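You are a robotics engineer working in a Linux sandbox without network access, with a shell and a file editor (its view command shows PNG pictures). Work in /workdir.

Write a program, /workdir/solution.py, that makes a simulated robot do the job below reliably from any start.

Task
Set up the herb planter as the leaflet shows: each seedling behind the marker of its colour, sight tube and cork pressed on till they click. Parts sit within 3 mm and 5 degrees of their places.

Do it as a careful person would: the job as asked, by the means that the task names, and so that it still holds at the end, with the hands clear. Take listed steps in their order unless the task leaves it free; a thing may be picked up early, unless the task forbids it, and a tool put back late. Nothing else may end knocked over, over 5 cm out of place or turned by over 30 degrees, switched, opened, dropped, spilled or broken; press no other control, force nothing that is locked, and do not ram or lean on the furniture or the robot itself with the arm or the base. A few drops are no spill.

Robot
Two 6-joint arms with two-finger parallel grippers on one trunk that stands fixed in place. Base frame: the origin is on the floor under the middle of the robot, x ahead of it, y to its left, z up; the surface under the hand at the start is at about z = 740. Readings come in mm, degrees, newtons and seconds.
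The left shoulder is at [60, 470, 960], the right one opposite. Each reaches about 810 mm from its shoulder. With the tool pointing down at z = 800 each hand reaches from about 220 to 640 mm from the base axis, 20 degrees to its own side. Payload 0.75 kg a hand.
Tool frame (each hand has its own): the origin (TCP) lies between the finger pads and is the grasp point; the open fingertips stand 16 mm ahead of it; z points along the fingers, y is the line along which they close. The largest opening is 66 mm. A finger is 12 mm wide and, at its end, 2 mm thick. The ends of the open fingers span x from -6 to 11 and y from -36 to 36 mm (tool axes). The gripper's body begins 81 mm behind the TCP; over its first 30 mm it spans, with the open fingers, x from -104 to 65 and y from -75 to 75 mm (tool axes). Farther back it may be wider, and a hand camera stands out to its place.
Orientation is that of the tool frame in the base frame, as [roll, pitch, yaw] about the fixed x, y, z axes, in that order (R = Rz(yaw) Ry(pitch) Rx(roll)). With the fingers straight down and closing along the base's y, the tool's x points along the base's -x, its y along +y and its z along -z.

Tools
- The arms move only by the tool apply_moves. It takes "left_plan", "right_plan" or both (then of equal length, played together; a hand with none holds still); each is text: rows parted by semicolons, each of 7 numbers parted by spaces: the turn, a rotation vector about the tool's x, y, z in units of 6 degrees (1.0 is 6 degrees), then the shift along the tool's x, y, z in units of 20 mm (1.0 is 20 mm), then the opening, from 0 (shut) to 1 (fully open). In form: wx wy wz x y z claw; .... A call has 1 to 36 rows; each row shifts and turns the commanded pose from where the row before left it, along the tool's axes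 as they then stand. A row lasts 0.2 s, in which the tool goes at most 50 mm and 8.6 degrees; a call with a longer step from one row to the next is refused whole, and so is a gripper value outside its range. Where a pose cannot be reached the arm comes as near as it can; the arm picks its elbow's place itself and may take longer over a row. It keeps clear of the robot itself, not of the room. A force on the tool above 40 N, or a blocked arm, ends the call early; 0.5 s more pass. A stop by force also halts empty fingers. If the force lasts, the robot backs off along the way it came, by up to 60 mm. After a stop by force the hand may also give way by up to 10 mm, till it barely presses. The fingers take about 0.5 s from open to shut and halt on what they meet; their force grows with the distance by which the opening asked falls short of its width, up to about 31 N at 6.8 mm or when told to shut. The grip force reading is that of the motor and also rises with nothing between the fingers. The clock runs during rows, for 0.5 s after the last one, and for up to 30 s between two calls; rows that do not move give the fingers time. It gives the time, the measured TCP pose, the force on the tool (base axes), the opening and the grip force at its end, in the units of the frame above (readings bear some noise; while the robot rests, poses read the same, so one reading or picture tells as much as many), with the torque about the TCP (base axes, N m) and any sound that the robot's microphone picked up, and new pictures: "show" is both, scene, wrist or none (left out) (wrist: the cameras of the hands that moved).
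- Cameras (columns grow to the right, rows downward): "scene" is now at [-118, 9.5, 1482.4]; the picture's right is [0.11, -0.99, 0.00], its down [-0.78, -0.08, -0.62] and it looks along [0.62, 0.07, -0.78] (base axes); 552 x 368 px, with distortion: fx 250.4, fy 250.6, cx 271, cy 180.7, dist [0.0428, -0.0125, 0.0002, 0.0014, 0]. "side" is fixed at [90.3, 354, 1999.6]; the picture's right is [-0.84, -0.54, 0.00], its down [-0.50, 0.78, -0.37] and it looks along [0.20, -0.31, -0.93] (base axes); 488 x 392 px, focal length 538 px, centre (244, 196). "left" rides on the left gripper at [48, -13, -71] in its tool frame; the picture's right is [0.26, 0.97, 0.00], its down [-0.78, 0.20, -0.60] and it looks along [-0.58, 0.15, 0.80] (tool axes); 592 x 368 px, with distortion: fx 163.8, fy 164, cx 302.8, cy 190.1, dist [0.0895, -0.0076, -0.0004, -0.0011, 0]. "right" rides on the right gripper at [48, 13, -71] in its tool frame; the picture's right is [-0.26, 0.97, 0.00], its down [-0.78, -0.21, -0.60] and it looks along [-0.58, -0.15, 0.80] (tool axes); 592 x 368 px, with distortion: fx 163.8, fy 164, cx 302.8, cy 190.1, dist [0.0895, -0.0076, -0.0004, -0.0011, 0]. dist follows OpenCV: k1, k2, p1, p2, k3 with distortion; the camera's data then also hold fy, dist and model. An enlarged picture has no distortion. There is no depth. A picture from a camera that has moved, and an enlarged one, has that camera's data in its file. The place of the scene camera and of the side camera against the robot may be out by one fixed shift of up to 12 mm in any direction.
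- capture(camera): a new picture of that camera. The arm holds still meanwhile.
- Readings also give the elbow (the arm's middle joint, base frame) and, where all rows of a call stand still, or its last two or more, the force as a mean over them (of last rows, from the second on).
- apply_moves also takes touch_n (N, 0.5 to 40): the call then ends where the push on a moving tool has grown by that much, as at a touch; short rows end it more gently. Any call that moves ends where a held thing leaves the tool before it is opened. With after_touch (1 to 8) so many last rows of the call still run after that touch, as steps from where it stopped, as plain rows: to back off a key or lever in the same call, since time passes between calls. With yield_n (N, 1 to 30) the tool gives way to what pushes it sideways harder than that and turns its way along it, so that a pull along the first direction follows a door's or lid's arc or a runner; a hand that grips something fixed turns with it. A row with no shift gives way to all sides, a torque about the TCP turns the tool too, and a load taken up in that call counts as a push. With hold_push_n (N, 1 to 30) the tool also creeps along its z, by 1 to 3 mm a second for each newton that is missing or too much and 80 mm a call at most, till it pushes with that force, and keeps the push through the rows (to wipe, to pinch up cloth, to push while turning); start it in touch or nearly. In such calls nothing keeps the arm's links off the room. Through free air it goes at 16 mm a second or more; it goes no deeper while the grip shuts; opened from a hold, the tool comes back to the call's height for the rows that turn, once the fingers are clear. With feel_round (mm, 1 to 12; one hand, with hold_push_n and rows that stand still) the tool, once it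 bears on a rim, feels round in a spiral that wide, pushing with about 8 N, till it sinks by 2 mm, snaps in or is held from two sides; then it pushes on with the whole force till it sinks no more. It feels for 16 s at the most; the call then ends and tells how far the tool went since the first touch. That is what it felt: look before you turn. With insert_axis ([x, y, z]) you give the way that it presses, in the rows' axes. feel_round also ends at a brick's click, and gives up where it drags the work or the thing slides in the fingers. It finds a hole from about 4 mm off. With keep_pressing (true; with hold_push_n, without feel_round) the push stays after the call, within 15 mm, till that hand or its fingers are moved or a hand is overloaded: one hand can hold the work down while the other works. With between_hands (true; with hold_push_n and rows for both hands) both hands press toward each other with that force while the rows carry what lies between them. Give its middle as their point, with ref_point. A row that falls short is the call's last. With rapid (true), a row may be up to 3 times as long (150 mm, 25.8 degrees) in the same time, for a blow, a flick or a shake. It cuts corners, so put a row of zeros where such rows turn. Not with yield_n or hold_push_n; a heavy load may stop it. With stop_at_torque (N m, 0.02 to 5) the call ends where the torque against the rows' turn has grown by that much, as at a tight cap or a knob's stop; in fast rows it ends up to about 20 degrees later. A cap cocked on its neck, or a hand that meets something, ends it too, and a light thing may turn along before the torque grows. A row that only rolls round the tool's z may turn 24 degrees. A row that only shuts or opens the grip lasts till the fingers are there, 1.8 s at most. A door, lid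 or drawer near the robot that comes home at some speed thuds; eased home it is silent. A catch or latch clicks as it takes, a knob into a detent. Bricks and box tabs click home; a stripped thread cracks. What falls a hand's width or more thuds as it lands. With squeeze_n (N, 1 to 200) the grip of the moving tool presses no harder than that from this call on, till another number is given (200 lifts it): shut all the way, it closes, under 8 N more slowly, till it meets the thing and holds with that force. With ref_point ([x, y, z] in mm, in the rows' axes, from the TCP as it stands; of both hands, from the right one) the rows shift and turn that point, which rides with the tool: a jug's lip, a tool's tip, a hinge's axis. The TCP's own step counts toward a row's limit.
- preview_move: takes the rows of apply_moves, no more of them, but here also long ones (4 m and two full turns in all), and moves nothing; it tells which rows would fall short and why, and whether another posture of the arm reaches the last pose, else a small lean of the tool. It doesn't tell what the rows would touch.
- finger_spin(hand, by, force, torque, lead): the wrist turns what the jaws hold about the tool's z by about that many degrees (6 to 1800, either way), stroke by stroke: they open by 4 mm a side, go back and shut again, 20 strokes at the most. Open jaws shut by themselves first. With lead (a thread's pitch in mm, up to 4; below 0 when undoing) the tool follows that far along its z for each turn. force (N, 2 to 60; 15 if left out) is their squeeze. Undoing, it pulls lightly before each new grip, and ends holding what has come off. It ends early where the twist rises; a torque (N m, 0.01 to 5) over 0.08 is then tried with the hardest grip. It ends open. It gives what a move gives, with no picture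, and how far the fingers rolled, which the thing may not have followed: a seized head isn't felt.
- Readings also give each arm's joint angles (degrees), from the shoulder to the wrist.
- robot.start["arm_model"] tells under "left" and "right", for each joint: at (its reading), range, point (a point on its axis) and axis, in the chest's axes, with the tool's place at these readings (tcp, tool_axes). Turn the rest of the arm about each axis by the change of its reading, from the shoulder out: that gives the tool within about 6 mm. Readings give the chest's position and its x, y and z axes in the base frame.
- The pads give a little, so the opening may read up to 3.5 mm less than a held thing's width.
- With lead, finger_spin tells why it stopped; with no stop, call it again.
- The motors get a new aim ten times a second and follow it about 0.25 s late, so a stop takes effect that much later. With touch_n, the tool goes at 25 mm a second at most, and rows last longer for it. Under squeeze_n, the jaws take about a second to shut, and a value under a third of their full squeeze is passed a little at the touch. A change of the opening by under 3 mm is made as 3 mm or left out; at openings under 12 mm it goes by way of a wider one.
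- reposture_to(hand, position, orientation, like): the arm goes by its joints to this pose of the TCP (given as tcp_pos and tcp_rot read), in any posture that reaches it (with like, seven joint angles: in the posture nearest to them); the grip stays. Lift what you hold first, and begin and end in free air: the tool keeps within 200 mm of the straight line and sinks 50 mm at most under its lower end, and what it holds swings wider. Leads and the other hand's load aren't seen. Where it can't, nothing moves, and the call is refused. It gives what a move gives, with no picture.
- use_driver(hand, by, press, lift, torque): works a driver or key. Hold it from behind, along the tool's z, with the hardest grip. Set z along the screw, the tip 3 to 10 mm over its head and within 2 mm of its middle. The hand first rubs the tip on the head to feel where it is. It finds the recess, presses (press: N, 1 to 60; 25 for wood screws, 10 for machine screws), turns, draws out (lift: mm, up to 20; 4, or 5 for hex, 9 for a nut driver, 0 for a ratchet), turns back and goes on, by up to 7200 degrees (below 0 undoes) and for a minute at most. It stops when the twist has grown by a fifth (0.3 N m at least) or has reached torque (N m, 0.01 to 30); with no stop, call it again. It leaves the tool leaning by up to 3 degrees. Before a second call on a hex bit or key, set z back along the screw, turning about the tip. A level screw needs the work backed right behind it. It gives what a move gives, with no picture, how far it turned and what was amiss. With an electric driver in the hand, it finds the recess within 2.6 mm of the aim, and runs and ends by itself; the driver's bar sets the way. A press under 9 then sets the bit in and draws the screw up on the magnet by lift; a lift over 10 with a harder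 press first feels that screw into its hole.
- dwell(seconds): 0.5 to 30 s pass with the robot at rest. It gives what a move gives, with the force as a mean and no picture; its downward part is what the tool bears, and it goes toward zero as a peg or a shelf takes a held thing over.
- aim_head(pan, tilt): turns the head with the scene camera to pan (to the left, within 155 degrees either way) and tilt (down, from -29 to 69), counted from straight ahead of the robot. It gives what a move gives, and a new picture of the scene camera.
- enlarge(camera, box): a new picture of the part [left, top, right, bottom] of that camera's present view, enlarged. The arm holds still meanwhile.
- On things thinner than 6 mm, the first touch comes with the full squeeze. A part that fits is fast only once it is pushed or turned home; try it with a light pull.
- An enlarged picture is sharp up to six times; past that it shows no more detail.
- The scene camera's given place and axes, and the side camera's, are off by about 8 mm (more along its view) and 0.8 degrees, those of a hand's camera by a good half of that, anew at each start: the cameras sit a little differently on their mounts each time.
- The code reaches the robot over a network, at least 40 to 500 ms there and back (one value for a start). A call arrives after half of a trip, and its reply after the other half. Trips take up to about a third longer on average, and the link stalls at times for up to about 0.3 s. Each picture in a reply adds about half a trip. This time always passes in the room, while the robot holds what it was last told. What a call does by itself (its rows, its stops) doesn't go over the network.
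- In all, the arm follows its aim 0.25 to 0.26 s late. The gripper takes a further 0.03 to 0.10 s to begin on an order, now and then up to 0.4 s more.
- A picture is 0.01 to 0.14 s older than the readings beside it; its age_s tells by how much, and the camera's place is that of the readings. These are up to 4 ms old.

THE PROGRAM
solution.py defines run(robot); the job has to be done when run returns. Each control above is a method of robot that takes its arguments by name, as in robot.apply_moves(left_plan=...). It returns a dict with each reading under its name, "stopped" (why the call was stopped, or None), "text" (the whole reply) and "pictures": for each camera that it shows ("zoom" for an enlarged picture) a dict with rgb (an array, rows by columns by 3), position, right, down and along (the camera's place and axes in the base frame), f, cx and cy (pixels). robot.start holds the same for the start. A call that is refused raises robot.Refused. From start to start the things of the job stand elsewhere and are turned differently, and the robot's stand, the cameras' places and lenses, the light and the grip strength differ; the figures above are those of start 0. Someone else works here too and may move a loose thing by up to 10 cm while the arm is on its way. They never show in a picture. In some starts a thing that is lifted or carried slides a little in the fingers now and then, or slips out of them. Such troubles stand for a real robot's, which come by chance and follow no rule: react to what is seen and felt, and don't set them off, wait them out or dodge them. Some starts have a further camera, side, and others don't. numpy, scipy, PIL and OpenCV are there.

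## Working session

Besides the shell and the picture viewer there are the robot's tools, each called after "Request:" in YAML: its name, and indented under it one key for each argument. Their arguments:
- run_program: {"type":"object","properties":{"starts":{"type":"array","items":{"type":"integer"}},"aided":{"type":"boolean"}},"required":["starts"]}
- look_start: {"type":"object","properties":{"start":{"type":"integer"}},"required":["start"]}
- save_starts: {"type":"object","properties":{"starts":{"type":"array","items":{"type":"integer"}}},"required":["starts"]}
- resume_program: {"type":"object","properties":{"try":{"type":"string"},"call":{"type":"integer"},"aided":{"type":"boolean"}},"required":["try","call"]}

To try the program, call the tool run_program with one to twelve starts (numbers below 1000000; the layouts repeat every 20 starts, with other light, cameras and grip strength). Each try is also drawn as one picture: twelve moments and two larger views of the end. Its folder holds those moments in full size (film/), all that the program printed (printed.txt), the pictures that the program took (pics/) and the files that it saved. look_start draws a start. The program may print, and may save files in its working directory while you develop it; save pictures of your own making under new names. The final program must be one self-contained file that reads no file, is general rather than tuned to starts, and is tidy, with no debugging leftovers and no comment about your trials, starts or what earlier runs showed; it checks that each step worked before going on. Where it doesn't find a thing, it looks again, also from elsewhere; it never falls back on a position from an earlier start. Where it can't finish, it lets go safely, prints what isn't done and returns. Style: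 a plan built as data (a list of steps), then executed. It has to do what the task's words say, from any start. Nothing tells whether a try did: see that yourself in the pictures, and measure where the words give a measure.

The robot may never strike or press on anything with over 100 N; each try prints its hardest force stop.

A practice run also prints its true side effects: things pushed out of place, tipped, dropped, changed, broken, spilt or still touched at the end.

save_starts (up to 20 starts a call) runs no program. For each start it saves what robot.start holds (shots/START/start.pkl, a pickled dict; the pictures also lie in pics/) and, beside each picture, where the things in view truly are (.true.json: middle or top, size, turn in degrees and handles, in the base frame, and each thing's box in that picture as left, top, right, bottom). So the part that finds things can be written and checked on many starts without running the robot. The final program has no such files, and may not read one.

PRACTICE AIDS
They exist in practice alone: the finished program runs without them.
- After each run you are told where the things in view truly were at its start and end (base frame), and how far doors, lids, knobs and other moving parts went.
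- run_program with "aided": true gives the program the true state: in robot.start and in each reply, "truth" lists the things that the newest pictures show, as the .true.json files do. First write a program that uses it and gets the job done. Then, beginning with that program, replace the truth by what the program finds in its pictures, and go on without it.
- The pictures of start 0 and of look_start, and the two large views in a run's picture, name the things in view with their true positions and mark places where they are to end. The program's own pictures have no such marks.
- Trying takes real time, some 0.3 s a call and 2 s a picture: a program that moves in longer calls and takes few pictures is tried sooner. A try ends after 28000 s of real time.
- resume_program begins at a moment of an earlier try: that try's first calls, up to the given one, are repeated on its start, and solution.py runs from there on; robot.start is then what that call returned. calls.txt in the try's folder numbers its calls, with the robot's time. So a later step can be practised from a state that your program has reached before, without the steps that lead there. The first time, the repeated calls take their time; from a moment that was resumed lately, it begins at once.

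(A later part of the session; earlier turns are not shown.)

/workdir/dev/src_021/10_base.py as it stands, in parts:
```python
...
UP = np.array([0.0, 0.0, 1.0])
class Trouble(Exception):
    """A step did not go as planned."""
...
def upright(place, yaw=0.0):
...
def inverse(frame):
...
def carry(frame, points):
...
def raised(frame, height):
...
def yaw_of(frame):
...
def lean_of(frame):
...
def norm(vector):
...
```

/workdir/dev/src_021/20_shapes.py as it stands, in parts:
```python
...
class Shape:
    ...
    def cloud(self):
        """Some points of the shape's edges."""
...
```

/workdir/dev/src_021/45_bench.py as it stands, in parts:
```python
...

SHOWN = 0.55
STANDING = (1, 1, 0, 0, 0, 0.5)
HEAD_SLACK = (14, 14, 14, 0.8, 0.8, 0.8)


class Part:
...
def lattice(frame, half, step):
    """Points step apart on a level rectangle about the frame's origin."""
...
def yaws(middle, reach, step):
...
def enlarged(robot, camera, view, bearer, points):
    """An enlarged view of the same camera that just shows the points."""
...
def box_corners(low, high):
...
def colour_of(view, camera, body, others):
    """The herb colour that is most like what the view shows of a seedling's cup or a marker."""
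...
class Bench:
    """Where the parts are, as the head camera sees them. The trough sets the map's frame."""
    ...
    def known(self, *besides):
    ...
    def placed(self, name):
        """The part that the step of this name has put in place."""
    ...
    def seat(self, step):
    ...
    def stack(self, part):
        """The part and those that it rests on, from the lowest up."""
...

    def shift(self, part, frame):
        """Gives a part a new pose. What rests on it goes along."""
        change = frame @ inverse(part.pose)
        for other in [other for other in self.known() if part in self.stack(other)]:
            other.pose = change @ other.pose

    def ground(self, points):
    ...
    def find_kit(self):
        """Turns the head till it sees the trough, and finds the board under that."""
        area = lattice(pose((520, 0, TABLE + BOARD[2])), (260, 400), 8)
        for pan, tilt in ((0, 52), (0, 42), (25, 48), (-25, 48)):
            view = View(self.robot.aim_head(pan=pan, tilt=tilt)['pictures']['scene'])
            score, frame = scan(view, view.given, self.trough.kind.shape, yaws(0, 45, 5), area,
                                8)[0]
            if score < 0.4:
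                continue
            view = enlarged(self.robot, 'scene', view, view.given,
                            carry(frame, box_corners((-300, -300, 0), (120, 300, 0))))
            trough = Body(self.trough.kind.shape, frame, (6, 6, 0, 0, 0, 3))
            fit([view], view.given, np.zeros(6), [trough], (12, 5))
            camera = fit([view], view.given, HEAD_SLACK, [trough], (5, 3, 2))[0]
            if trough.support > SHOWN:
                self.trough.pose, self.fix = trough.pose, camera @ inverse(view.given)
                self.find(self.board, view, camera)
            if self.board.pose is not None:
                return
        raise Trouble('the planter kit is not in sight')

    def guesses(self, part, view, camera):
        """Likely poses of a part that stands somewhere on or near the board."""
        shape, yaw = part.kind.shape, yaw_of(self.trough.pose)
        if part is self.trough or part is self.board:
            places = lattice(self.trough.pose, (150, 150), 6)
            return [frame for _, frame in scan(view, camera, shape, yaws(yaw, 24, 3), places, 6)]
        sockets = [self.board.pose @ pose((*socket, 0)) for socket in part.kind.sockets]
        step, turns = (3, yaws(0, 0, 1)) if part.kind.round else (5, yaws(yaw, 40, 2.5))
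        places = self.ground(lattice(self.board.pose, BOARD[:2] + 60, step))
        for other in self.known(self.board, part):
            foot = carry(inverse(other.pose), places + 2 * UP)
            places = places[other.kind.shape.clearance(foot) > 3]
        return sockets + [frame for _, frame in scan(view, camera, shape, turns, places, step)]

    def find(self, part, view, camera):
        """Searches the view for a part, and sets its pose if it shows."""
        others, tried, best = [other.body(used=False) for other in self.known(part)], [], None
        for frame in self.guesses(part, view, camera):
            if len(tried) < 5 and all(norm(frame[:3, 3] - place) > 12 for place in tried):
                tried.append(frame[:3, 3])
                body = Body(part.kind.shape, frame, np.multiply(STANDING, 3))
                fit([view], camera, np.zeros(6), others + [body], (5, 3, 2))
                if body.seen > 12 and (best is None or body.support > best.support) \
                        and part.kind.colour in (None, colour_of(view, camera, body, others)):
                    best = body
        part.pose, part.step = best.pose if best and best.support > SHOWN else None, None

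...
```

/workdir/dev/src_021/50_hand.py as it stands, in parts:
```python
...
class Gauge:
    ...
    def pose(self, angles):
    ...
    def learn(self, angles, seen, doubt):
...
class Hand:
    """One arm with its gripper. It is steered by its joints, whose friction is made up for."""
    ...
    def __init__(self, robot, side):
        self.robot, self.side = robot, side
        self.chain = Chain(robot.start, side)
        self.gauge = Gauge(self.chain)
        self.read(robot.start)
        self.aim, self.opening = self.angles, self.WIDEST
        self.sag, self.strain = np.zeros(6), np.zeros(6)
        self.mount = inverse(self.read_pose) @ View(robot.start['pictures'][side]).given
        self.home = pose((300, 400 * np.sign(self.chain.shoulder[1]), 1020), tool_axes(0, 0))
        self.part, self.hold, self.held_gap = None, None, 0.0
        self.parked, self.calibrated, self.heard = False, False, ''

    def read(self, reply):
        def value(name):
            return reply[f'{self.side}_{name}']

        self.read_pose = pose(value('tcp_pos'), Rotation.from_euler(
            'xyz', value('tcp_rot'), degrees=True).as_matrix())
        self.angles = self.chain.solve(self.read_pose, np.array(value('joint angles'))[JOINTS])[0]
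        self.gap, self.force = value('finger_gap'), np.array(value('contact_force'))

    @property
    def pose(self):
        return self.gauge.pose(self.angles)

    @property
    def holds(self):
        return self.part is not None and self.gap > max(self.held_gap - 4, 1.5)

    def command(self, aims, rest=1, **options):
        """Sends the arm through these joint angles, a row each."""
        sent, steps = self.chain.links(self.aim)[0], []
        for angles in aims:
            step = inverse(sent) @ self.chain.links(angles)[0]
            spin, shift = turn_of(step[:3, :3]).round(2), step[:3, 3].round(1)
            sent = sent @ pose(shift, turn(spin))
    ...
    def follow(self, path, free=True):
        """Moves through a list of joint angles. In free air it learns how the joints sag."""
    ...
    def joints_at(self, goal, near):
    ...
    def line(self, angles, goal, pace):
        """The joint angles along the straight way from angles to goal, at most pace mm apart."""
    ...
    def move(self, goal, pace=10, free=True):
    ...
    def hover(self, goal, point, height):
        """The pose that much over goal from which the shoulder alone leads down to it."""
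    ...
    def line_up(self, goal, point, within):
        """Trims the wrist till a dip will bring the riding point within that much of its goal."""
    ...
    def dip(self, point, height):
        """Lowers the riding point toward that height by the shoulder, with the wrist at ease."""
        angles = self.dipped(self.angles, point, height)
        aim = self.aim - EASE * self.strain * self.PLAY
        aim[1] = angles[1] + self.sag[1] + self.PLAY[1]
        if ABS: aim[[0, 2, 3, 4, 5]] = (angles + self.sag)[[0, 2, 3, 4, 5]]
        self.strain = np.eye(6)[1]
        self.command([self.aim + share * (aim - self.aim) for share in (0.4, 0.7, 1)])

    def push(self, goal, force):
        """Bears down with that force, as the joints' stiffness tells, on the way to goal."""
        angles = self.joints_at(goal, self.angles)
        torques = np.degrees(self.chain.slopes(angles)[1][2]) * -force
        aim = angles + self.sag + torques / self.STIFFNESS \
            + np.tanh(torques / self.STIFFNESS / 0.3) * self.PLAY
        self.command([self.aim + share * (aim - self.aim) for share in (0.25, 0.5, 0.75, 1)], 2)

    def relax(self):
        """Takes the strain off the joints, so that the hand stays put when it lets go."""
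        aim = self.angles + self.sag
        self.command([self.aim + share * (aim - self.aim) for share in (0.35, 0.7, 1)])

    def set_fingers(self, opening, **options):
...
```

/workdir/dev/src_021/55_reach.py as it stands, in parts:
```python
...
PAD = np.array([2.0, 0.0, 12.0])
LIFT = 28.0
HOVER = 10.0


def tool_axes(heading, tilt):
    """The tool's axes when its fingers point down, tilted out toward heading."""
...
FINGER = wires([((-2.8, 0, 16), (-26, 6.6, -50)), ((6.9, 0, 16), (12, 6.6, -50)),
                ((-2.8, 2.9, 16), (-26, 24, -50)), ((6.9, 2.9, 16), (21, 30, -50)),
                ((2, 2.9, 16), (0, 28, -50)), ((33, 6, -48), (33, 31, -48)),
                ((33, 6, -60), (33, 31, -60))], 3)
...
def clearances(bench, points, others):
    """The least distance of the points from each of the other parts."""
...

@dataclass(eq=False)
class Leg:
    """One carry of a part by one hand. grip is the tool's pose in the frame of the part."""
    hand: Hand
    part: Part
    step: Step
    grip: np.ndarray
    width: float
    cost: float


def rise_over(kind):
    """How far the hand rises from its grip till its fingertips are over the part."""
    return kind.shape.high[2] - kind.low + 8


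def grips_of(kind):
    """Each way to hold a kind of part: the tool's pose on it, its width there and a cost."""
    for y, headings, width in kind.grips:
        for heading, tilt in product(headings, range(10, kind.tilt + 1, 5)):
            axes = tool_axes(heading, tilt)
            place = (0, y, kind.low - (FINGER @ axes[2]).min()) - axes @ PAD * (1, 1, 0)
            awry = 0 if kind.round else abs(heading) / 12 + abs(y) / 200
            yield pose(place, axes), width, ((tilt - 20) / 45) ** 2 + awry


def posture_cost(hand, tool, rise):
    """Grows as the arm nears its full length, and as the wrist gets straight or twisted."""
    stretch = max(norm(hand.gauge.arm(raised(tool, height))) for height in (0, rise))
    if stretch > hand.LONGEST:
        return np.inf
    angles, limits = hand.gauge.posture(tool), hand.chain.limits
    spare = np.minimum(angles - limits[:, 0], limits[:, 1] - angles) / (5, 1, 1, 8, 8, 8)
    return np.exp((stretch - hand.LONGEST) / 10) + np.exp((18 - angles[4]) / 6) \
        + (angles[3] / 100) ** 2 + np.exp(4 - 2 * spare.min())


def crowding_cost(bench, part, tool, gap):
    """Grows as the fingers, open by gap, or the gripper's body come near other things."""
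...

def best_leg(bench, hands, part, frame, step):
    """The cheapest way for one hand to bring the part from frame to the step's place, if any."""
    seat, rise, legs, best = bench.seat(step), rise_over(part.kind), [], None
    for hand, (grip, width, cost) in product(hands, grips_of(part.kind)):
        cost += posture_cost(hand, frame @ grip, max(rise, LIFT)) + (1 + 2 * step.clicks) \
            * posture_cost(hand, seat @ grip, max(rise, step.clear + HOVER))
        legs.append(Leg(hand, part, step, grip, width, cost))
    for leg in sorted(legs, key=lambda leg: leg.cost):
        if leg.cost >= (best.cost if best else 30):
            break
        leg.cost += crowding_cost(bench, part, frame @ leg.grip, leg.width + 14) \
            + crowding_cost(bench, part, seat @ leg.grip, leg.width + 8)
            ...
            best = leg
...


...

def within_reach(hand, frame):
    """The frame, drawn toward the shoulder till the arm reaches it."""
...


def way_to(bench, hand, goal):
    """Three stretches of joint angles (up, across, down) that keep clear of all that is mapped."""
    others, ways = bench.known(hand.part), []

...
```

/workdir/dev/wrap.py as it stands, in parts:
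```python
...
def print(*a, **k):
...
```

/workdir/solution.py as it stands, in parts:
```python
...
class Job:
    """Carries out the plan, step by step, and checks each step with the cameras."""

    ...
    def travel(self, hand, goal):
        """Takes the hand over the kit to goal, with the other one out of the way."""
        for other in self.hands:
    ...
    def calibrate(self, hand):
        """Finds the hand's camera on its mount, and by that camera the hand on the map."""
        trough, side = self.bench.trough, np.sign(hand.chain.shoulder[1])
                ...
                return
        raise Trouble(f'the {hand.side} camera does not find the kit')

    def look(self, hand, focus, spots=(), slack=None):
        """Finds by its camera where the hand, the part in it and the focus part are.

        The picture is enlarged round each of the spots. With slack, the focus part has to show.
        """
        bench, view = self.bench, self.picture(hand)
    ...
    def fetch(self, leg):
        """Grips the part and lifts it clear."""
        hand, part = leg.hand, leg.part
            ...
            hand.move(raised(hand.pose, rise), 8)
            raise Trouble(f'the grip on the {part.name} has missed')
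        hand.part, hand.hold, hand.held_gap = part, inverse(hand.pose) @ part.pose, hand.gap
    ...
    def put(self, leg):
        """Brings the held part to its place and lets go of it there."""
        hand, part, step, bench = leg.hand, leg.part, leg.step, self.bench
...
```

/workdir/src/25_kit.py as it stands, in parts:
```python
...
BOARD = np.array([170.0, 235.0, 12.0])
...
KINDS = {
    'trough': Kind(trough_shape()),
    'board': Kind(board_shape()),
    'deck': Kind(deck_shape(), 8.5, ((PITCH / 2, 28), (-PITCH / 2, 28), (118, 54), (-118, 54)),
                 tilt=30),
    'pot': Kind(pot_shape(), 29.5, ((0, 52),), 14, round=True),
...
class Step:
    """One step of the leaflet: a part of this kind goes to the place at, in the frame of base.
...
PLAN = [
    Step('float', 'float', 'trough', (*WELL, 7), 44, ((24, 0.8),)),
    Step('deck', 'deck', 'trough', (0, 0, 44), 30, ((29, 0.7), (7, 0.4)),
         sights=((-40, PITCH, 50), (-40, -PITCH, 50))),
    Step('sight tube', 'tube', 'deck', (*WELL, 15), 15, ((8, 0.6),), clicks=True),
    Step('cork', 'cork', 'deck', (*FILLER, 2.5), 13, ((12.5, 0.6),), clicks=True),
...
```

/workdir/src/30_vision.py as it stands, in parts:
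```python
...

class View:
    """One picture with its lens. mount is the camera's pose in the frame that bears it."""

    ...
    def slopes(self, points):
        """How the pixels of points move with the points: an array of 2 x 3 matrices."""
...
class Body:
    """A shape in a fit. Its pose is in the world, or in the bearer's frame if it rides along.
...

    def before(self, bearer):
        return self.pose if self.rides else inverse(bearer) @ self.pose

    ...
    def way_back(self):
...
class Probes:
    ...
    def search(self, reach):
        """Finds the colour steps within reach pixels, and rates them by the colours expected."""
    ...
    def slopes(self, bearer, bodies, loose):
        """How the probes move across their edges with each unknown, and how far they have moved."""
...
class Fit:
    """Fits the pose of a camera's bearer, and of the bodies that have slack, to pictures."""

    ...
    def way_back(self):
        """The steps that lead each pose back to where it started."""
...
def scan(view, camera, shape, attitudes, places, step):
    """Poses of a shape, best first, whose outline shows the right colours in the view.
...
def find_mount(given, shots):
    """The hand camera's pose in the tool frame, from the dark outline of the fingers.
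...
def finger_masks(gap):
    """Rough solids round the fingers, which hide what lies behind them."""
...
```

```bash
cd /workdir; python3 - <<'P'
s=open('src/45_bench.py').read()
s=s.replace('''            fit([view], view.given, np.zeros(6), [trough], (12, 5))
            camera = fit([view], view.given, HEAD_SLACK, [trough], (5, 3, 2))[0]
            if trough.support > SHOWN:
                self.trough.pose, self.fix = trough.pose, camera @ inverse(view.given)
                self.find(self.board, view, camera)
''','''            Fit(view.given, FIXED, [trough]).run([view], (12, 5))
            camera = Fit(view.given, HEAD_SLACK, [trough]).run([view], (5, 3, 2)).bearer
            if trough.support > SHOWN:
                self.trough.pose, self.fix = trough.pose, camera @ inverse(view.given)
                self.board.pose = self.search(self.board, view, camera)
''')
s=s.replace('''STANDING = (1, 1, 0, 0, 0, 0.5)
''','''FIXED = (0, 0, 0, 0, 0, 0)
RESTING = (0.4, 0.4, 0, 0, 0, 0.2)
STANDING = (1, 1, 0, 0, 0, 0.5)
''')
s=s.replace('''    def shift(self, part, frame):
        """Gives a part a new pose. What rests on it goes along."""
        change = frame @ inverse(part.pose)
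        for other in [other for other in self.known() if part in self.stack(other)]:
            other.pose = change @ other.pose
''','''    def load(self, part):
        """The parts that rest on this one."""
        return [other for other in self.known(part) if part in self.stack(other)]

    def shift(self, part, frame):
        """Gives a part a new pose. What rests on it goes along."""
        for other in self.load(part):
            other.pose = frame @ inverse(part.pose) @ other.pose
        part.pose = frame
''')
s=s.replace('''        for other in self.known(self.board, part):
            foot''','''        for other in self.known(self.board, part, *self.load(part)):
            foot''')
i=s.index("    def find(self, part")
s=s[:i]+'''    def search(self, part, view, camera):
        """The pose at which the view shows the part, if it does."""
        load, tried, best = self.load(part), [], None
        others = [other.body(used=False) for other in self.known(part, *load)]
        for frame in self.guesses(part, view, camera):
            if len(tried) < 5 and all(norm(frame[:3, 3] - place) > 12 for place in tried):
                tried.append(frame[:3, 3])
                body = Body(part.kind.shape, frame, np.multiply(STANDING, 3))
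                riders = [Body(other.kind.shape, frame @ inverse(part.pose) @ other.pose, used=False)
                          for other in load]
                Fit(camera, FIXED, others + riders + [body]).run([view], (5, 3, 2))
                if body.seen > 12 and (best is None or body.support > best.support) \\
                        and part.kind.colour in (None, colour_of(view, camera, body, others)):
                    best = body
        return best.pose if best and best.support > SHOWN else None

    def refit(self, views, slack):
        """Refines the camera's and the loose parts' poses. Returns the parts that do not show."""
        bodies = {part: part.body(None if part is self.board else STANDING)
                  for part in self.known()}
        fit = Fit(self.fix @ views[0].given, slack, list(bodies.values())).run(views, (5, 3, 2))
        self.fix = fit.bearer @ inverse(views[0].given)
        for part, body in bodies.items():
            if body.shows and not part.step:
                self.shift(part, body.pose)
        return [part for part, body in bodies.items() if not body.shows]

    def survey(self, held=()):
        """Checks each part's place and searches for those that are not where they were."""
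        first = self.board.pose is None
        if first:
            self.find_kit()
        view = View(self.robot.capture(camera='scene')['pictures']['scene'])
        corner = (*(BOARD[:2] + 50), 0)
        views = [enlarged(self.robot, 'scene', view, self.fix @ view.given, carry(frame, corners))
                 for frame, corners in (
                     (self.board.pose, box_corners(np.negative(corner), corner)),
                     (self.trough.pose, box_corners((-55, -160, 0), (40, 160, 110))))]
        slack = HEAD_SLACK if first else (1, 1, 1, 0.1, 0.1, 0.1)
        gone = self.refit(views, slack)
        if self.trough in gone:
            frame = self.search(self.trough, views[0], self.fix @ view.given)
            self.shift(self.trough, self.trough.pose if frame is None else frame)
            gone = self.refit(views, slack)
        for part in self.parts[2:]:
            if part in gone and not part.step:
                part.pose = None
        for part in self.parts[2:]:
            if (part.pose is None or part in gone) and part not in held:
                frame = self.search(part, views[0], self.fix @ view.given)
                if frame is not None and not self.load(part):
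                    part.pose, part.step = frame, None
        self.refit(views, slack)
'''
s=s.replace("SHOWN = 0.55\n","")
open('src/45_bench.py','w').write(s)

s=open('src/30_vision.py').read()
s=s.replace('''class View:
''','''SHOWN = 0.55


class View:
''',1)
s=s.replace('''    def before(self, bearer):
''','''    @property
    def shows(self):
        """Whether the last fit found the body's edges, as far as they are in view."""
        return self.seen <= 12 or self.support > SHOWN - 0.1

    def before(self, bearer):
''',1)
open('src/30_vision.py','w').write(s)

s=open('src/50_hand.py').read()
s=s.replace('''        aim = self.aim - EASE * self.strain * self.PLAY
        aim[1] = angles[1] + self.sag[1] + self.PLAY[1]
        if ABS: aim[[0, 2, 3, 4, 5]] = (angles + self.sag)[[0, 2, 3, 4, 5]]
        self.strain = np.eye(6)[1]
        self.command([self.aim + share * (aim - self.aim) for share in (0.4, 0.7, 1)])

    def push(self, goal, force):
        """Bears down with that force, as the joints' stiffness tells, on the way to goal."""
        angles = self.joints_at(goal, self.angles)
        torques = np.degrees(self.chain.slopes(angles)[1][2]) * -force
        aim = angles + self.sag + torques / self.STIFFNESS \\
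            + np.tanh(torques / self.STIFFNESS / 0.3) * self.PLAY
        self.command([self.aim + share * (aim - self.aim) for share in (0.25, 0.5, 0.75, 1)], 2)

    def relax(self):
        """Takes the strain off the joints, so that the hand stays put when it lets go."""
        aim = self.angles + self.sag
        self.command([self.aim + share * (aim - self.aim) for share in (0.35, 0.7, 1)])
''','''        aim = self.aim - 1.3 * self.strain * self.PLAY
        aim[1] = angles[1] + self.sag[1] + self.PLAY[1]
        self.ease(aim, np.eye(6)[1])

    def sink(self, point, height):
        """Dips till the riding point is down at that height. Tells whether it got there."""
        for beyond in (1.5, 3.5, 6):
            self.dip(point, height - beyond)
            if carry(self.pose, point)[2] < height + 0.8:
                return True
        return False

    def push(self, goal, point, force):
        """Bears down with the riding point at its goal, by that force as the joints' give tells."""
        angles = self.joints_at(goal, self.angles)
        give = np.degrees(self.slopes(angles, point)[2]) * -force / self.STIFFNESS
        strain = np.tanh(give / 0.3)
        self.ease(angles + self.sag + give + strain * self.PLAY, strain, 2)

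    def relax(self):
        """Takes the strain off the joints, so that the hand stays put when it lets go."""
        self.ease(self.angles + self.sag, np.zeros(6))

    def ease(self, aim, strain, rest=1):
        self.strain = strain
        self.command([self.aim + share * (aim - self.aim) for share in (0.4, 0.7, 1)], rest)
''')
s=s.replace('''        self.part, self.hold, self.held_gap = None, None, 0.0
''','''        self.part, self.hold, self.held_gap, self.width = None, None, 0.0, 0.0
''')
open('src/50_hand.py','w').write(s)

s=open('src/55_reach.py').read()
s=s.replace('''LIFT = 28.0
HOVER = 10.0
''','''TIP = np.array([5.0, 0.0, 16.0])
LIFT = 28.0
HOVER = 10.0
SPARE = 13.0
''')
i=s.index("@dataclass(eq=False)\nclass Leg"); j=s.index("def posture_cost")
s=s[:i]+'''@dataclass(eq=False)
class Grip:
    """One hand on a part: the tool's pose in the part's frame, the fingers' opening and a cost."""
    hand: Hand
    tool: np.ndarray
    opening: float
    cost: float = 0.0


def rise_over(kind):
    """How far the hand rises from its grip till its fingertips are over the part."""
    return kind.shape.high[2] - kind.low + 8


def grips_on(kind, hands):
    """Each way to hold a kind of part."""
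    for hand, (y, width), heading, tilt in product(hands, kind.holds, kind.headings,
                                                   range(10, kind.tilt + 1, 5)):
        axes = tool_axes(heading, tilt)
        place = (0, y, kind.low - (FINGER @ axes[2]).min()) - axes @ PAD * (1, 1, 0)
        yield Grip(hand, pose(place, axes), width + SPARE,
                   ((tilt - 20) / 45) ** 2 + abs(heading) / 12 + abs(y) / 200)


def touches_on(kind, hands):
    """Each way to set the shut fingertips on the top of a kind of part."""
    for hand, tilt in product(hands, range(5, 46, 5)):
        axes = tool_axes(0, tilt)
        yield Grip(hand, pose(kind.shape.high[2] * UP - axes @ TIP, axes), 0, (tilt / 30) ** 2)


'''+s[j:]
i=s.index("def best_leg"); j=s.index("def within_reach")
s=s[:i]+'''def stances(bench, part, frame, grips, rise):
    """For each grip on the part at frame: its least cost, and the part's spin that gives that."""
    spins, table = yaws(0, 175, 10) if part.kind.round else [np.eye(4)], {}
    for grip in grips:
        table[grip] = (np.inf, None)
        for cost, spin in sorted(((posture_cost(grip.hand, frame @ spin @ grip.tool, rise), spin)
                                  for spin in spins), key=first):
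            if cost >= min(table[grip][0], 30):
                break
            cost += crowding_cost(bench, part, frame @ spin @ grip.tool, grip.opening)
            table[grip] = min(table[grip], (cost, spin), key=first)
    return table


def first(entry):
    return entry[0]


def stops(bench, part):
    """Steps to places where the part could wait: free sockets, or free spots on the board."""
    if part.kind.sockets:
        places = [replace(step, name='stop') for step in PLAN
                  if step.base == 'trough' and KINDS[step.kind].sockets == part.kind.sockets]
    else:
        spots = sorted(lattice(np.eye(4), BOARD[:2] - 35, 45), key=norm)
        places = [Step('stop', part.name, 'board', tuple(spot), 5) for spot in spots]
    others = bench.known(part, bench.board, *[bench.trough] * bool(part.kind.sockets))
    return [step for step in places if clearances(
        bench, carry(bench.seat(step), part.kind.shape.cloud()), others)[:-1].min(initial=30) > 12]


def next_carry(bench, hands, part, step):
    """The best carry toward the step's place: straight there, or to a stop for a new grip.

    Returns the grip, the part's spin in it, the step that it ends with and the spin there.
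    """
    grips, rise = list(grips_on(part.kind, hands)), max(rise_over(part.kind), LIFT)
    starts = {Grip(hand, inverse(hand.hold), hand.held_gap + SPARE): (0, np.eye(4))
              for hand in hands if hand.part is part} \\
        or stances(bench, part, part.pose, grips, rise)
    starts = {grip: start for grip, start in starts.items() if start[0] < np.inf}

    def ends(place):
        return stances(bench, part, bench.seat(place), dict.fromkeys([*grips, *starts]),
                       max(rise, place.clear + HOVER))

    def cheapest(place, table, onward=0.0):
        return min(((onward + grip.cost + cost + table[grip][0], grip, spin, place, table[grip][1])
                    for grip, (cost, spin) in starts.items()), key=first, default=(np.inf,))

    last = ends(step)
    best = cheapest(step, last)
    for tried, stop in enumerate(stops(bench, part)):
        if best[0] < 3.3 + 0.15 * tried or not starts:
            break
        table = ends(stop)
        onward = 2 + min(grip.cost + table[grip][0] + last[grip][0] for grip in grips)
        best = min(best, cheapest(stop, table, onward), key=first)
    if best[0] == np.inf:
        raise Trouble(f'no hand can bring the {part.name} to its place')
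    return best[1:]


'''+s[j:]
s=s.replace("others, ways = bench.known(hand.part), []","others, ways = bench.known(), []")
open('src/55_reach.py','w').write(s)
P
cat > src/60_job.py <<'P'
# ---------------------------------------------------------------------------------- the job

IN_HAND = np.array([1.5, 0.5, 1.5, 1.0, 3.0, 2.0])
LOOSE = np.array([3, 3, 0, 0, 0, 2.0])
SEARCHES = ((1, (4, 2)), (1, (8, 4, 2)), (3, (24, 10, 4, 2)))
DITHER = [(0, 0)] * 3 + [(1, 0), (-1, 0), (0, 1), (0, -1), (1, 1), (-1, -1), (1, -1), (-1, 1)]
TRIES = 6


class Job:
    """Carries out the plan, step by step, and checks each step with the cameras."""

    def __init__(self, robot):
        self.robot, self.bench = robot, Bench(robot)
        self.hands = [Hand(robot, side) for side in ('left', 'right')]
        self.clicked = set()

    def park(self, hand):
        if hand.parked:
            return
        if self.bench.board.pose is None:
            hand.move(hand.home, 35)
        else:
            hand.follow(sum(way_to(self.bench, hand, hand.home), []))
        hand.parked = True

    def travel(self, hand, goal):
        """Takes the hand over the kit to goal, with the other one out of the way."""
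        for other in self.hands:
            if other is not hand:
                self.park(other)
        hand.follow(sum(way_to(self.bench, hand, goal), []))

    def survey(self):
        for hand in self.hands:
            self.park(hand)
        self.bench.survey([hand.part for hand in self.hands])

    def picture(self, hand):
        return View(self.robot.capture(camera=hand.side)['pictures'][hand.side], hand.mount)

    def calibrate(self, hand):
        """Finds the hand's camera on its mount, and by that camera the hand on the map."""
        trough, side = self.bench.trough, np.sign(hand.chain.shoulder[1])
        shots = [(View(self.robot.start['pictures'][hand.side]),
                  self.robot.start[f'{hand.side}_finger_gap'])]
        for place, heading, opening in (((-170, 220, 170), 10, 20), ((-150, 130, 160), -10, 40),
                                        ((-70, 60, 150), -25, 60)):
            hand.opening = opening
            goal = pose(carry(trough.pose, np.multiply(place, (1, side, 1))),
                        tool_axes(heading * side, 25))
            self.travel(hand, within_reach(hand, goal))
            shots.append((self.picture(hand), hand.gap))
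        view = shots[-1][0]
        view.mount, sharpness = find_mount(hand.given_mount, shots)
        places = np.vstack([lattice(raised(trough.pose, rise), (70, 70), 5)
                            for rise in (-24, -12, 0, 12, 24)])
        seen = scan(view, hand.pose, trough.kind.shape, yaws(yaw_of(trough.pose), 9, 3),
                    places, 5)[0][1]
        bodies = [part.body() for part in self.bench.known()] + [finger_masks(hand.gap)]
        fit = Fit(trough.pose @ inverse(seen) @ hand.pose, (8, 8, 8, 3, 3, 3), bodies)
        if fit.run([view], (30, 10, 5, 3)).support < SHOWN or sharpness < 0.3:
            raise Trouble(f'the {hand.side} camera does not find the kit')
        hand.mount, hand.calibrated = view.mount, True
        hand.gauge.learn(hand.angles, fit.bearer, fit.doubt)

    def look(self, hand, focus=None, spots=(), slack=None):
        """Finds by its camera where the hand, the part in it and the focus part are.

        The picture is enlarged round each of the spots. With slack, the focus part has to show.
        """
        bench, view, best = self.bench, self.picture(hand), (-np.inf,)
        spread = 1.5 * hand.gauge.spread(hand.angles) + (1, 1, 1, 0.3, 0.3, 0.3)
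        for width, reaches in SEARCHES:
            bodies = {part: part.body(None if part is bench.board else
                                      RESTING if part.step else STANDING) for part in bench.known()}
            needed = {}
            if slack is not None:
                needed[focus] = focus.body(np.multiply(slack, width))
            if hand.part:
                needed[hand.part] = Body(hand.part.kind.shape, hand.hold, IN_HAND * width, True,
                                         pivot=carry(inverse(hand.hold), PAD))
            bodies.update(needed)
            fit = Fit(hand.pose, spread * width, [*bodies.values(), finger_masks(hand.gap)])
            fit.run([view], reaches)
            supports = [fit.support] + [body.support for body in needed.values() if body.seen > 12]
            strain = (fit.way_back() / fit.slacks * width)[
                [0] + [1 + fit.loose.index(body) for body in needed.values()]]
            score = sum(supports) - 0.02 * np.log1p((strain ** 2).sum(axis=1)).sum()
            best = max(best, (score, fit, bodies, needed, min(supports)), key=first)
            if best[-1] > (0.8 if reaches[0] < 7 else 0.65):
                break
        _, fit, bodies, needed, _ = best
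        fit.run([view] + [enlarged(self.robot, hand.side, view, fit.bearer,
                                   spot + box_corners([-24] * 3, [24] * 3)) for spot in spots],
                (2, 2))
        for part, body in needed.items():
            if not body.shows:
                raise Trouble(f'the {hand.side} camera does not show the {part.name} where it was')
        if fit.support < SHOWN - 0.1:
            raise Trouble(f'the {hand.side} camera does not show the kit where it was')
        hand.gauge.learn(hand.angles, fit.bearer, fit.doubt)
        change = hand.pose @ inverse(fit.bearer)
        for part in bench.stack(focus) if focus else ():
            if part is not bench.board:
                frame = bodies[part].pose
                bench.shift(part, pose((*carry(change, frame[:3, 3])[:2], frame[2, 3]),
                                       frame[:3, :3]))
        if hand.part:
            hand.hold = bodies[hand.part].pose

    def fetch(self, part, grip):
        """Grips the part and lifts it clear."""
        hand, rise = grip.hand, rise_over(part.kind)

        def goal():
            return part.pose @ grip.tool

        hand.opening = min(grip.opening, hand.WIDEST)
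        self.travel(hand, raised(goal(), rise + HOVER))
        self.look(hand, part, slack=LOOSE)
        hand.follow(hand.line(hand.angles, raised(goal(), rise), 6))
        hand.move(hand.hover(goal(), PAD, 7), 6)
        self.look(hand, part, [carry(goal(), PAD)], LOOSE / 2)
        hand.line_up(goal(), PAD, 1.0)
        hand.sink(PAD, carry(goal(), PAD)[2])
        hand.set_fingers(0, squeeze_n=part.kind.squeeze)
        if not max(grip.opening - SPARE - 6, 2) < hand.gap < grip.opening - SPARE + 4:
            hand.set_fingers(grip.opening)
            hand.move(raised(hand.pose, rise), 8)
            raise Trouble(f'the grip on the {part.name} has missed')
        hand.part, hand.hold, hand.held_gap = part, inverse(hand.pose) @ part.pose, hand.gap
        part.pose, part.step = None, None
        self.look(hand, spots=[carry(hand.pose, PAD)])
        hand.move(raised(hand.pose, lift_for(self.bench, hand)), 5)

    def put(self, hand, step, spin):
        """Brings the held part to its place and lets go of it there."""
        part, bench, base = hand.part, self.bench, self.bench.placed(step.base)

        def goal(height, aside=(0, 0)):
            return bench.seat(step) @ pose((*aside, height)) @ spin @ inverse(hand.hold)

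        def level(height):
            return bench.seat(step)[2, 3] + height

        def height():
            return (hand.pose @ hand.hold)[2, 3] - level(0)

        def look(slack=None):
            sights = step.sights or [step.at + step.clear * UP]
            self.look(hand, base, carry(base.pose, sights), slack)

        self.travel(hand, goal(step.clear + HOVER))
        look(None if base is bench.board else STANDING)
        for gate, play in step.gates:
            for aside in DITHER:
                hand.move(hand.hover(goal(gate), hand.hold[:3, 3], 6), 5)
                look()
                hand.line_up(goal(gate, 0.7 * np.array(aside)), hand.hold[:3, 3], play)
                hand.sink(hand.hold[:3, 3], level(gate - 3.5))
                look()
                if height() < gate - 2:
                    break
            else:
                hand.move(goal(step.clear + HOVER), 5)
                raise Trouble(f'the {part.name} does not go into its place')
        hand.heard = ''
        hand.move(goal(-2), 4, free=False)
        look()
        if height() > 1.5:
            hand.push(goal(height()), hand.hold[:3, 3], 6)
            look()
        hand.relax()
        self.let_go(hand)
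        self.check(hand, part, step)

    def let_go(self, hand):
        part = hand.part
        part.pose, hand.part = hand.pose @ hand.hold, None
        hand.set_fingers(hand.held_gap + SPARE)
        hand.move(raised(hand.pose, rise_over(part.kind)), 5)

    def check(self, hand, part, step):
        """Looks at a part that was let go, and notes the step as done if it sits in its place."""
        self.look(hand, part, [part.pose[:3, 3] + part.kind.low * UP], (1.5, 1.5, 1.5, 2, 2, 1))
        off = inverse(self.bench.seat(step)) @ part.pose
        if norm(off[:2, 3]) > 3 or off[2, 3] > 2.5 + 3 * step.clicks or lean_of(off) > 6:
            raise Trouble(f'the {part.name} does not sit in its place')
        part.pose = self.bench.seat(step) @ upright(off[:3, 3] * (1, 1, 0), yaw_of(off))
        part.step = step if step in PLAN else None
        if 'snap' in hand.heard:
            self.clicked.add(step)

    def press(self, part):
        """Presses a part home with the shut fingertips, harder and harder till it clicks."""
        table = stances(self.bench, part, part.pose, touches_on(part.kind, self.hands), HOVER)
        grip = min(table, key=lambda grip: grip.cost + table[grip][0])
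        hand, spin = grip.hand, table[grip][1]

        def goal():
            return part.pose @ spin @ grip.tool

        hand.opening, hand.heard = 0, ''
        self.travel(hand, raised(goal(), 2 * HOVER))
        self.look(hand, part, slack=STANDING)
        hand.move(hand.hover(goal(), TIP, 8), 5)
        hand.line_up(goal(), TIP, 1.0)
        hand.sink(TIP, carry(goal(), TIP)[2] + 1)
        for force in (8, 13, 18, 23, 28, 32):
            hand.push(goal(), TIP, force)
            if 'snap' in hand.heard:
                self.clicked.add(part.step)
                break
        hand.relax()
        hand.move(raised(hand.pose, 2 * HOVER), 5)
        if part.step not in self.clicked:
            raise Trouble(f'the {part.name} has not clicked')

    def done(self, step):
        return self.bench.placed(step.name) and (not step.clicks or step in self.clicked)

    def advance(self, step):
        """Makes the next move toward a step: a grip, a carry or a press."""
        for hand in self.hands:
            if not hand.calibrated:
                return self.calibrate(hand)
        if self.bench.placed(step.name):
            return self.press(self.bench.placed(step.name))
        held = [hand.part for hand in self.hands if hand.part]
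        free = [part for part in self.bench.known() if part.name == step.kind and not part.step]
        if not held + free:
            raise Trouble(f'no {step.kind} is in sight')
        part = held[0] if held else max(free, key=lambda part: part.pose[1, 3])
        grip, spin, place, last_spin = next_carry(self.bench, self.hands, part, step)
        if held:
            return self.put(grip.hand, place, last_spin)
        part.pose = part.pose @ spin
        return self.fetch(part, grip)

    def recover(self):
        """Forgets a part that has left the fingers, and maps the bench anew."""
        for hand in self.hands:
            if hand.part and not hand.holds:
                hand.part = None
                hand.set_fingers(hand.held_gap + SPARE)
        self.survey()

    def carry_out(self, step):
        """Works at a step till it is done, and sets out anew after each trouble."""
        shaken = self.bench.board.pose is None
        for _ in range(TRIES):
            try:
                if shaken:
                    self.recover()
                for _ in range(10):
                    if self.done(step):
                        return True
                    self.advance(step)
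            except (Trouble, self.robot.Refused) as trouble:
                print(f'{step.name}: {trouble}')
            shaken = True
        return False


def run(robot):
    job = Job(robot)
    for step in PLAN:
        if not job.carry_out(step):
            break
    job.survey()
    print('Not done:', [step.name for step in PLAN if not job.done(step)])
P
python3 - <<'P'
s=open('/workdir/src/55_reach.py').read()
s=s.replace('''def within_reach''','''def lift_for(bench, hand):
    """How far the hand has to rise for the part in it to come free."""
    points = carry(hand.pose @ hand.hold, hand.part.kind.shape.cloud())
    return next((height for height in np.arange(LIFT, 90, 8)
                 if clearances(bench, points + height * UP, bench.known()).min() > 3), LIFT)


def within_reach''')
open('/workdir/src/55_reach.py','w').write(s)
s=open('/workdir/src/50_hand.py').read()
s=s.replace('''        self.mount = inverse(self.read_pose) @ View(robot.start['pictures'][side]).given
''','''        self.given_mount = inverse(self.read_pose) @ View(robot.start['pictures'][side]).given
        self.mount = self.given_mount
''')
s=s.replace("self.part, self.hold, self.held_gap, self.width = None, None, 0.0, 0.0","self.part, self.hold, self.held_gap = None, None, 0.0")
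open('/workdir/src/50_hand.py','w').write(s)
P
cat dev/t16.py; ls shots; cat dev/t13.py | head -40
```

```text
from t14 import *
class R: pass
def world(shift,start=0):
    r=R();r.start=pickle.load(open('/workdir/shots/%d/start.pkl'%start,'rb'))
    b=Bench(r);cnt={}
    for p in b.parts:
        n=p.name.replace(' seedling','').replace(' marker','m');k=cnt.get(n,0);cnt[n]=k+1
        p.pose=pose((*(np.array(LAY[n][k])+shift),752))
    return b,[Hand(r,s) for s in('left','right')]
def desc(T):
    z=T[:3,2];return 'h%.0f t%.0f'%(np.degrees(np.arctan2(-T[0,1],T[1,1])),np.degrees(np.arccos(-z[2])))
if __name__=='__main__':
  for shift in sorted(set(SHIFT.values())):
    b,H=world(shift);print('shift',shift)
    for h in H: h.angles=h.swing(h.angles,h.home,40)[-1]
    for step in PLAN:
        t=time.time()
        for k in range(3):
            legs=[(first_leg(b,H,p,step),p) for p in sorted([p for p in b.parts if p.name==step.kind and p.step is None],key=lambda p:-p.pose[1,3])[:1]]
            legs=[l for l in legs if l[0]]
            if not legs: print('  ',step.name,'NO WAY');p=[p for p in b.parts if p.name==step.kind and p.step is None][0];p.pose=b.seat(step);p.step=step;break
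            leg,p=min(legs,key=lambda l:l[0].cost);h=leg.hand
            A,B=p.pose@leg.grip,b.seat(leg.step)@leg.grip
            print('  ',step.name,'->',leg.step.name,np.array(leg.step.at) if leg.step is not step else '',h.side,'cost %.2f'%leg.cost,desc(A),'y%.0f'%leg.grip[1,3],'%.0f %.0f'%(norm(h.gauge.arm(A)),norm(h.gauge.arm(B))),h.swing(h.angles,A,40)[-1].round(),h.swing(h.angles,B,40)[-1].round(),'%.1fs'%(time.time()-t))
            p.pose=b.seat(leg.step)
            if leg.step is step: p.step=step;break
0
1
10
11
12
13
14
15
16
17
18
19
2
3
4
5
6
7
8
9
from lib import *
def ortho(M):
    u,_,v=np.linalg.svd(M);return u@v
def axes(R,a,b,d):
    A=unit(np.round(R[:,a]/d)*d);B=np.round(R[:,b]/d)*d;B=unit(B-A*(A@B));M=np.zeros((3,3));M[:,a]=A;M[:,b]=B;c=3-a-b
    M[:,c]=np.cross(M[:,(c+1)%3],M[:,(c+2)%3]);return M
H={'none':lambda R:R}
for d in (0.5,1,0.573): H['euler%g'%d]=lambda R,d=d:Rotation.from_euler('xyz',np.round(Rotation.from_matrix(R).as_euler('xyz',degrees=True)/d)*d,degrees=True).as_matrix()
H['rotvec']=lambda R:Rotation.from_rotvec(np.round(Rotation.from_matrix(R).as_rotvec(),2)).as_matrix()
H['quat']=lambda R:Rotation.from_quat(np.round(Rotation.from_matrix(R).as_quat(),2)).as_matrix()
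H['mat']=lambda R:ortho(np.round(R,2))
for a in range(3):
    for b in range(3):
        if a!=b: H['ax%d%d'%(a,b)]=lambda R,a=a,b=b:axes(R,a,b,0.01)
res={k:[] for k in H}
for st,d in ((0,'007_start0'),(3,'007_start23'),(6,'005_start6'),(0,'005_start0'),(14,'005_start14')):
    s=pickle.load(open(f'../shots/{st}/start.pkl','rb'))
    L=pickle.load(open(f'../runs/{d}/log.pkl','rb'))
    for side in ('left','right'):
        C=Chain(s,side);O=[o for o in L if o.get('cmd') is not None and o['cmd'][0]==side][:(21 if '007' in d else 12)]
        if len(O)<5: continue
        for k,h in H.items():
            E=[]
            for o in O:
                q=C.solve(tcp(o,side),np.array(o[side+'_joint angles'])[JOINTS])[0]
                E.append(C.solve(pose(o['cmd'][1],h(o['cmd'][2])),q)[0]-q)
            res[k].append(np.std(E,0)[3:])
for k,v in res.items(): print(k.ljust(10),np.mean(v,0),np.array(v)[:,0])
```

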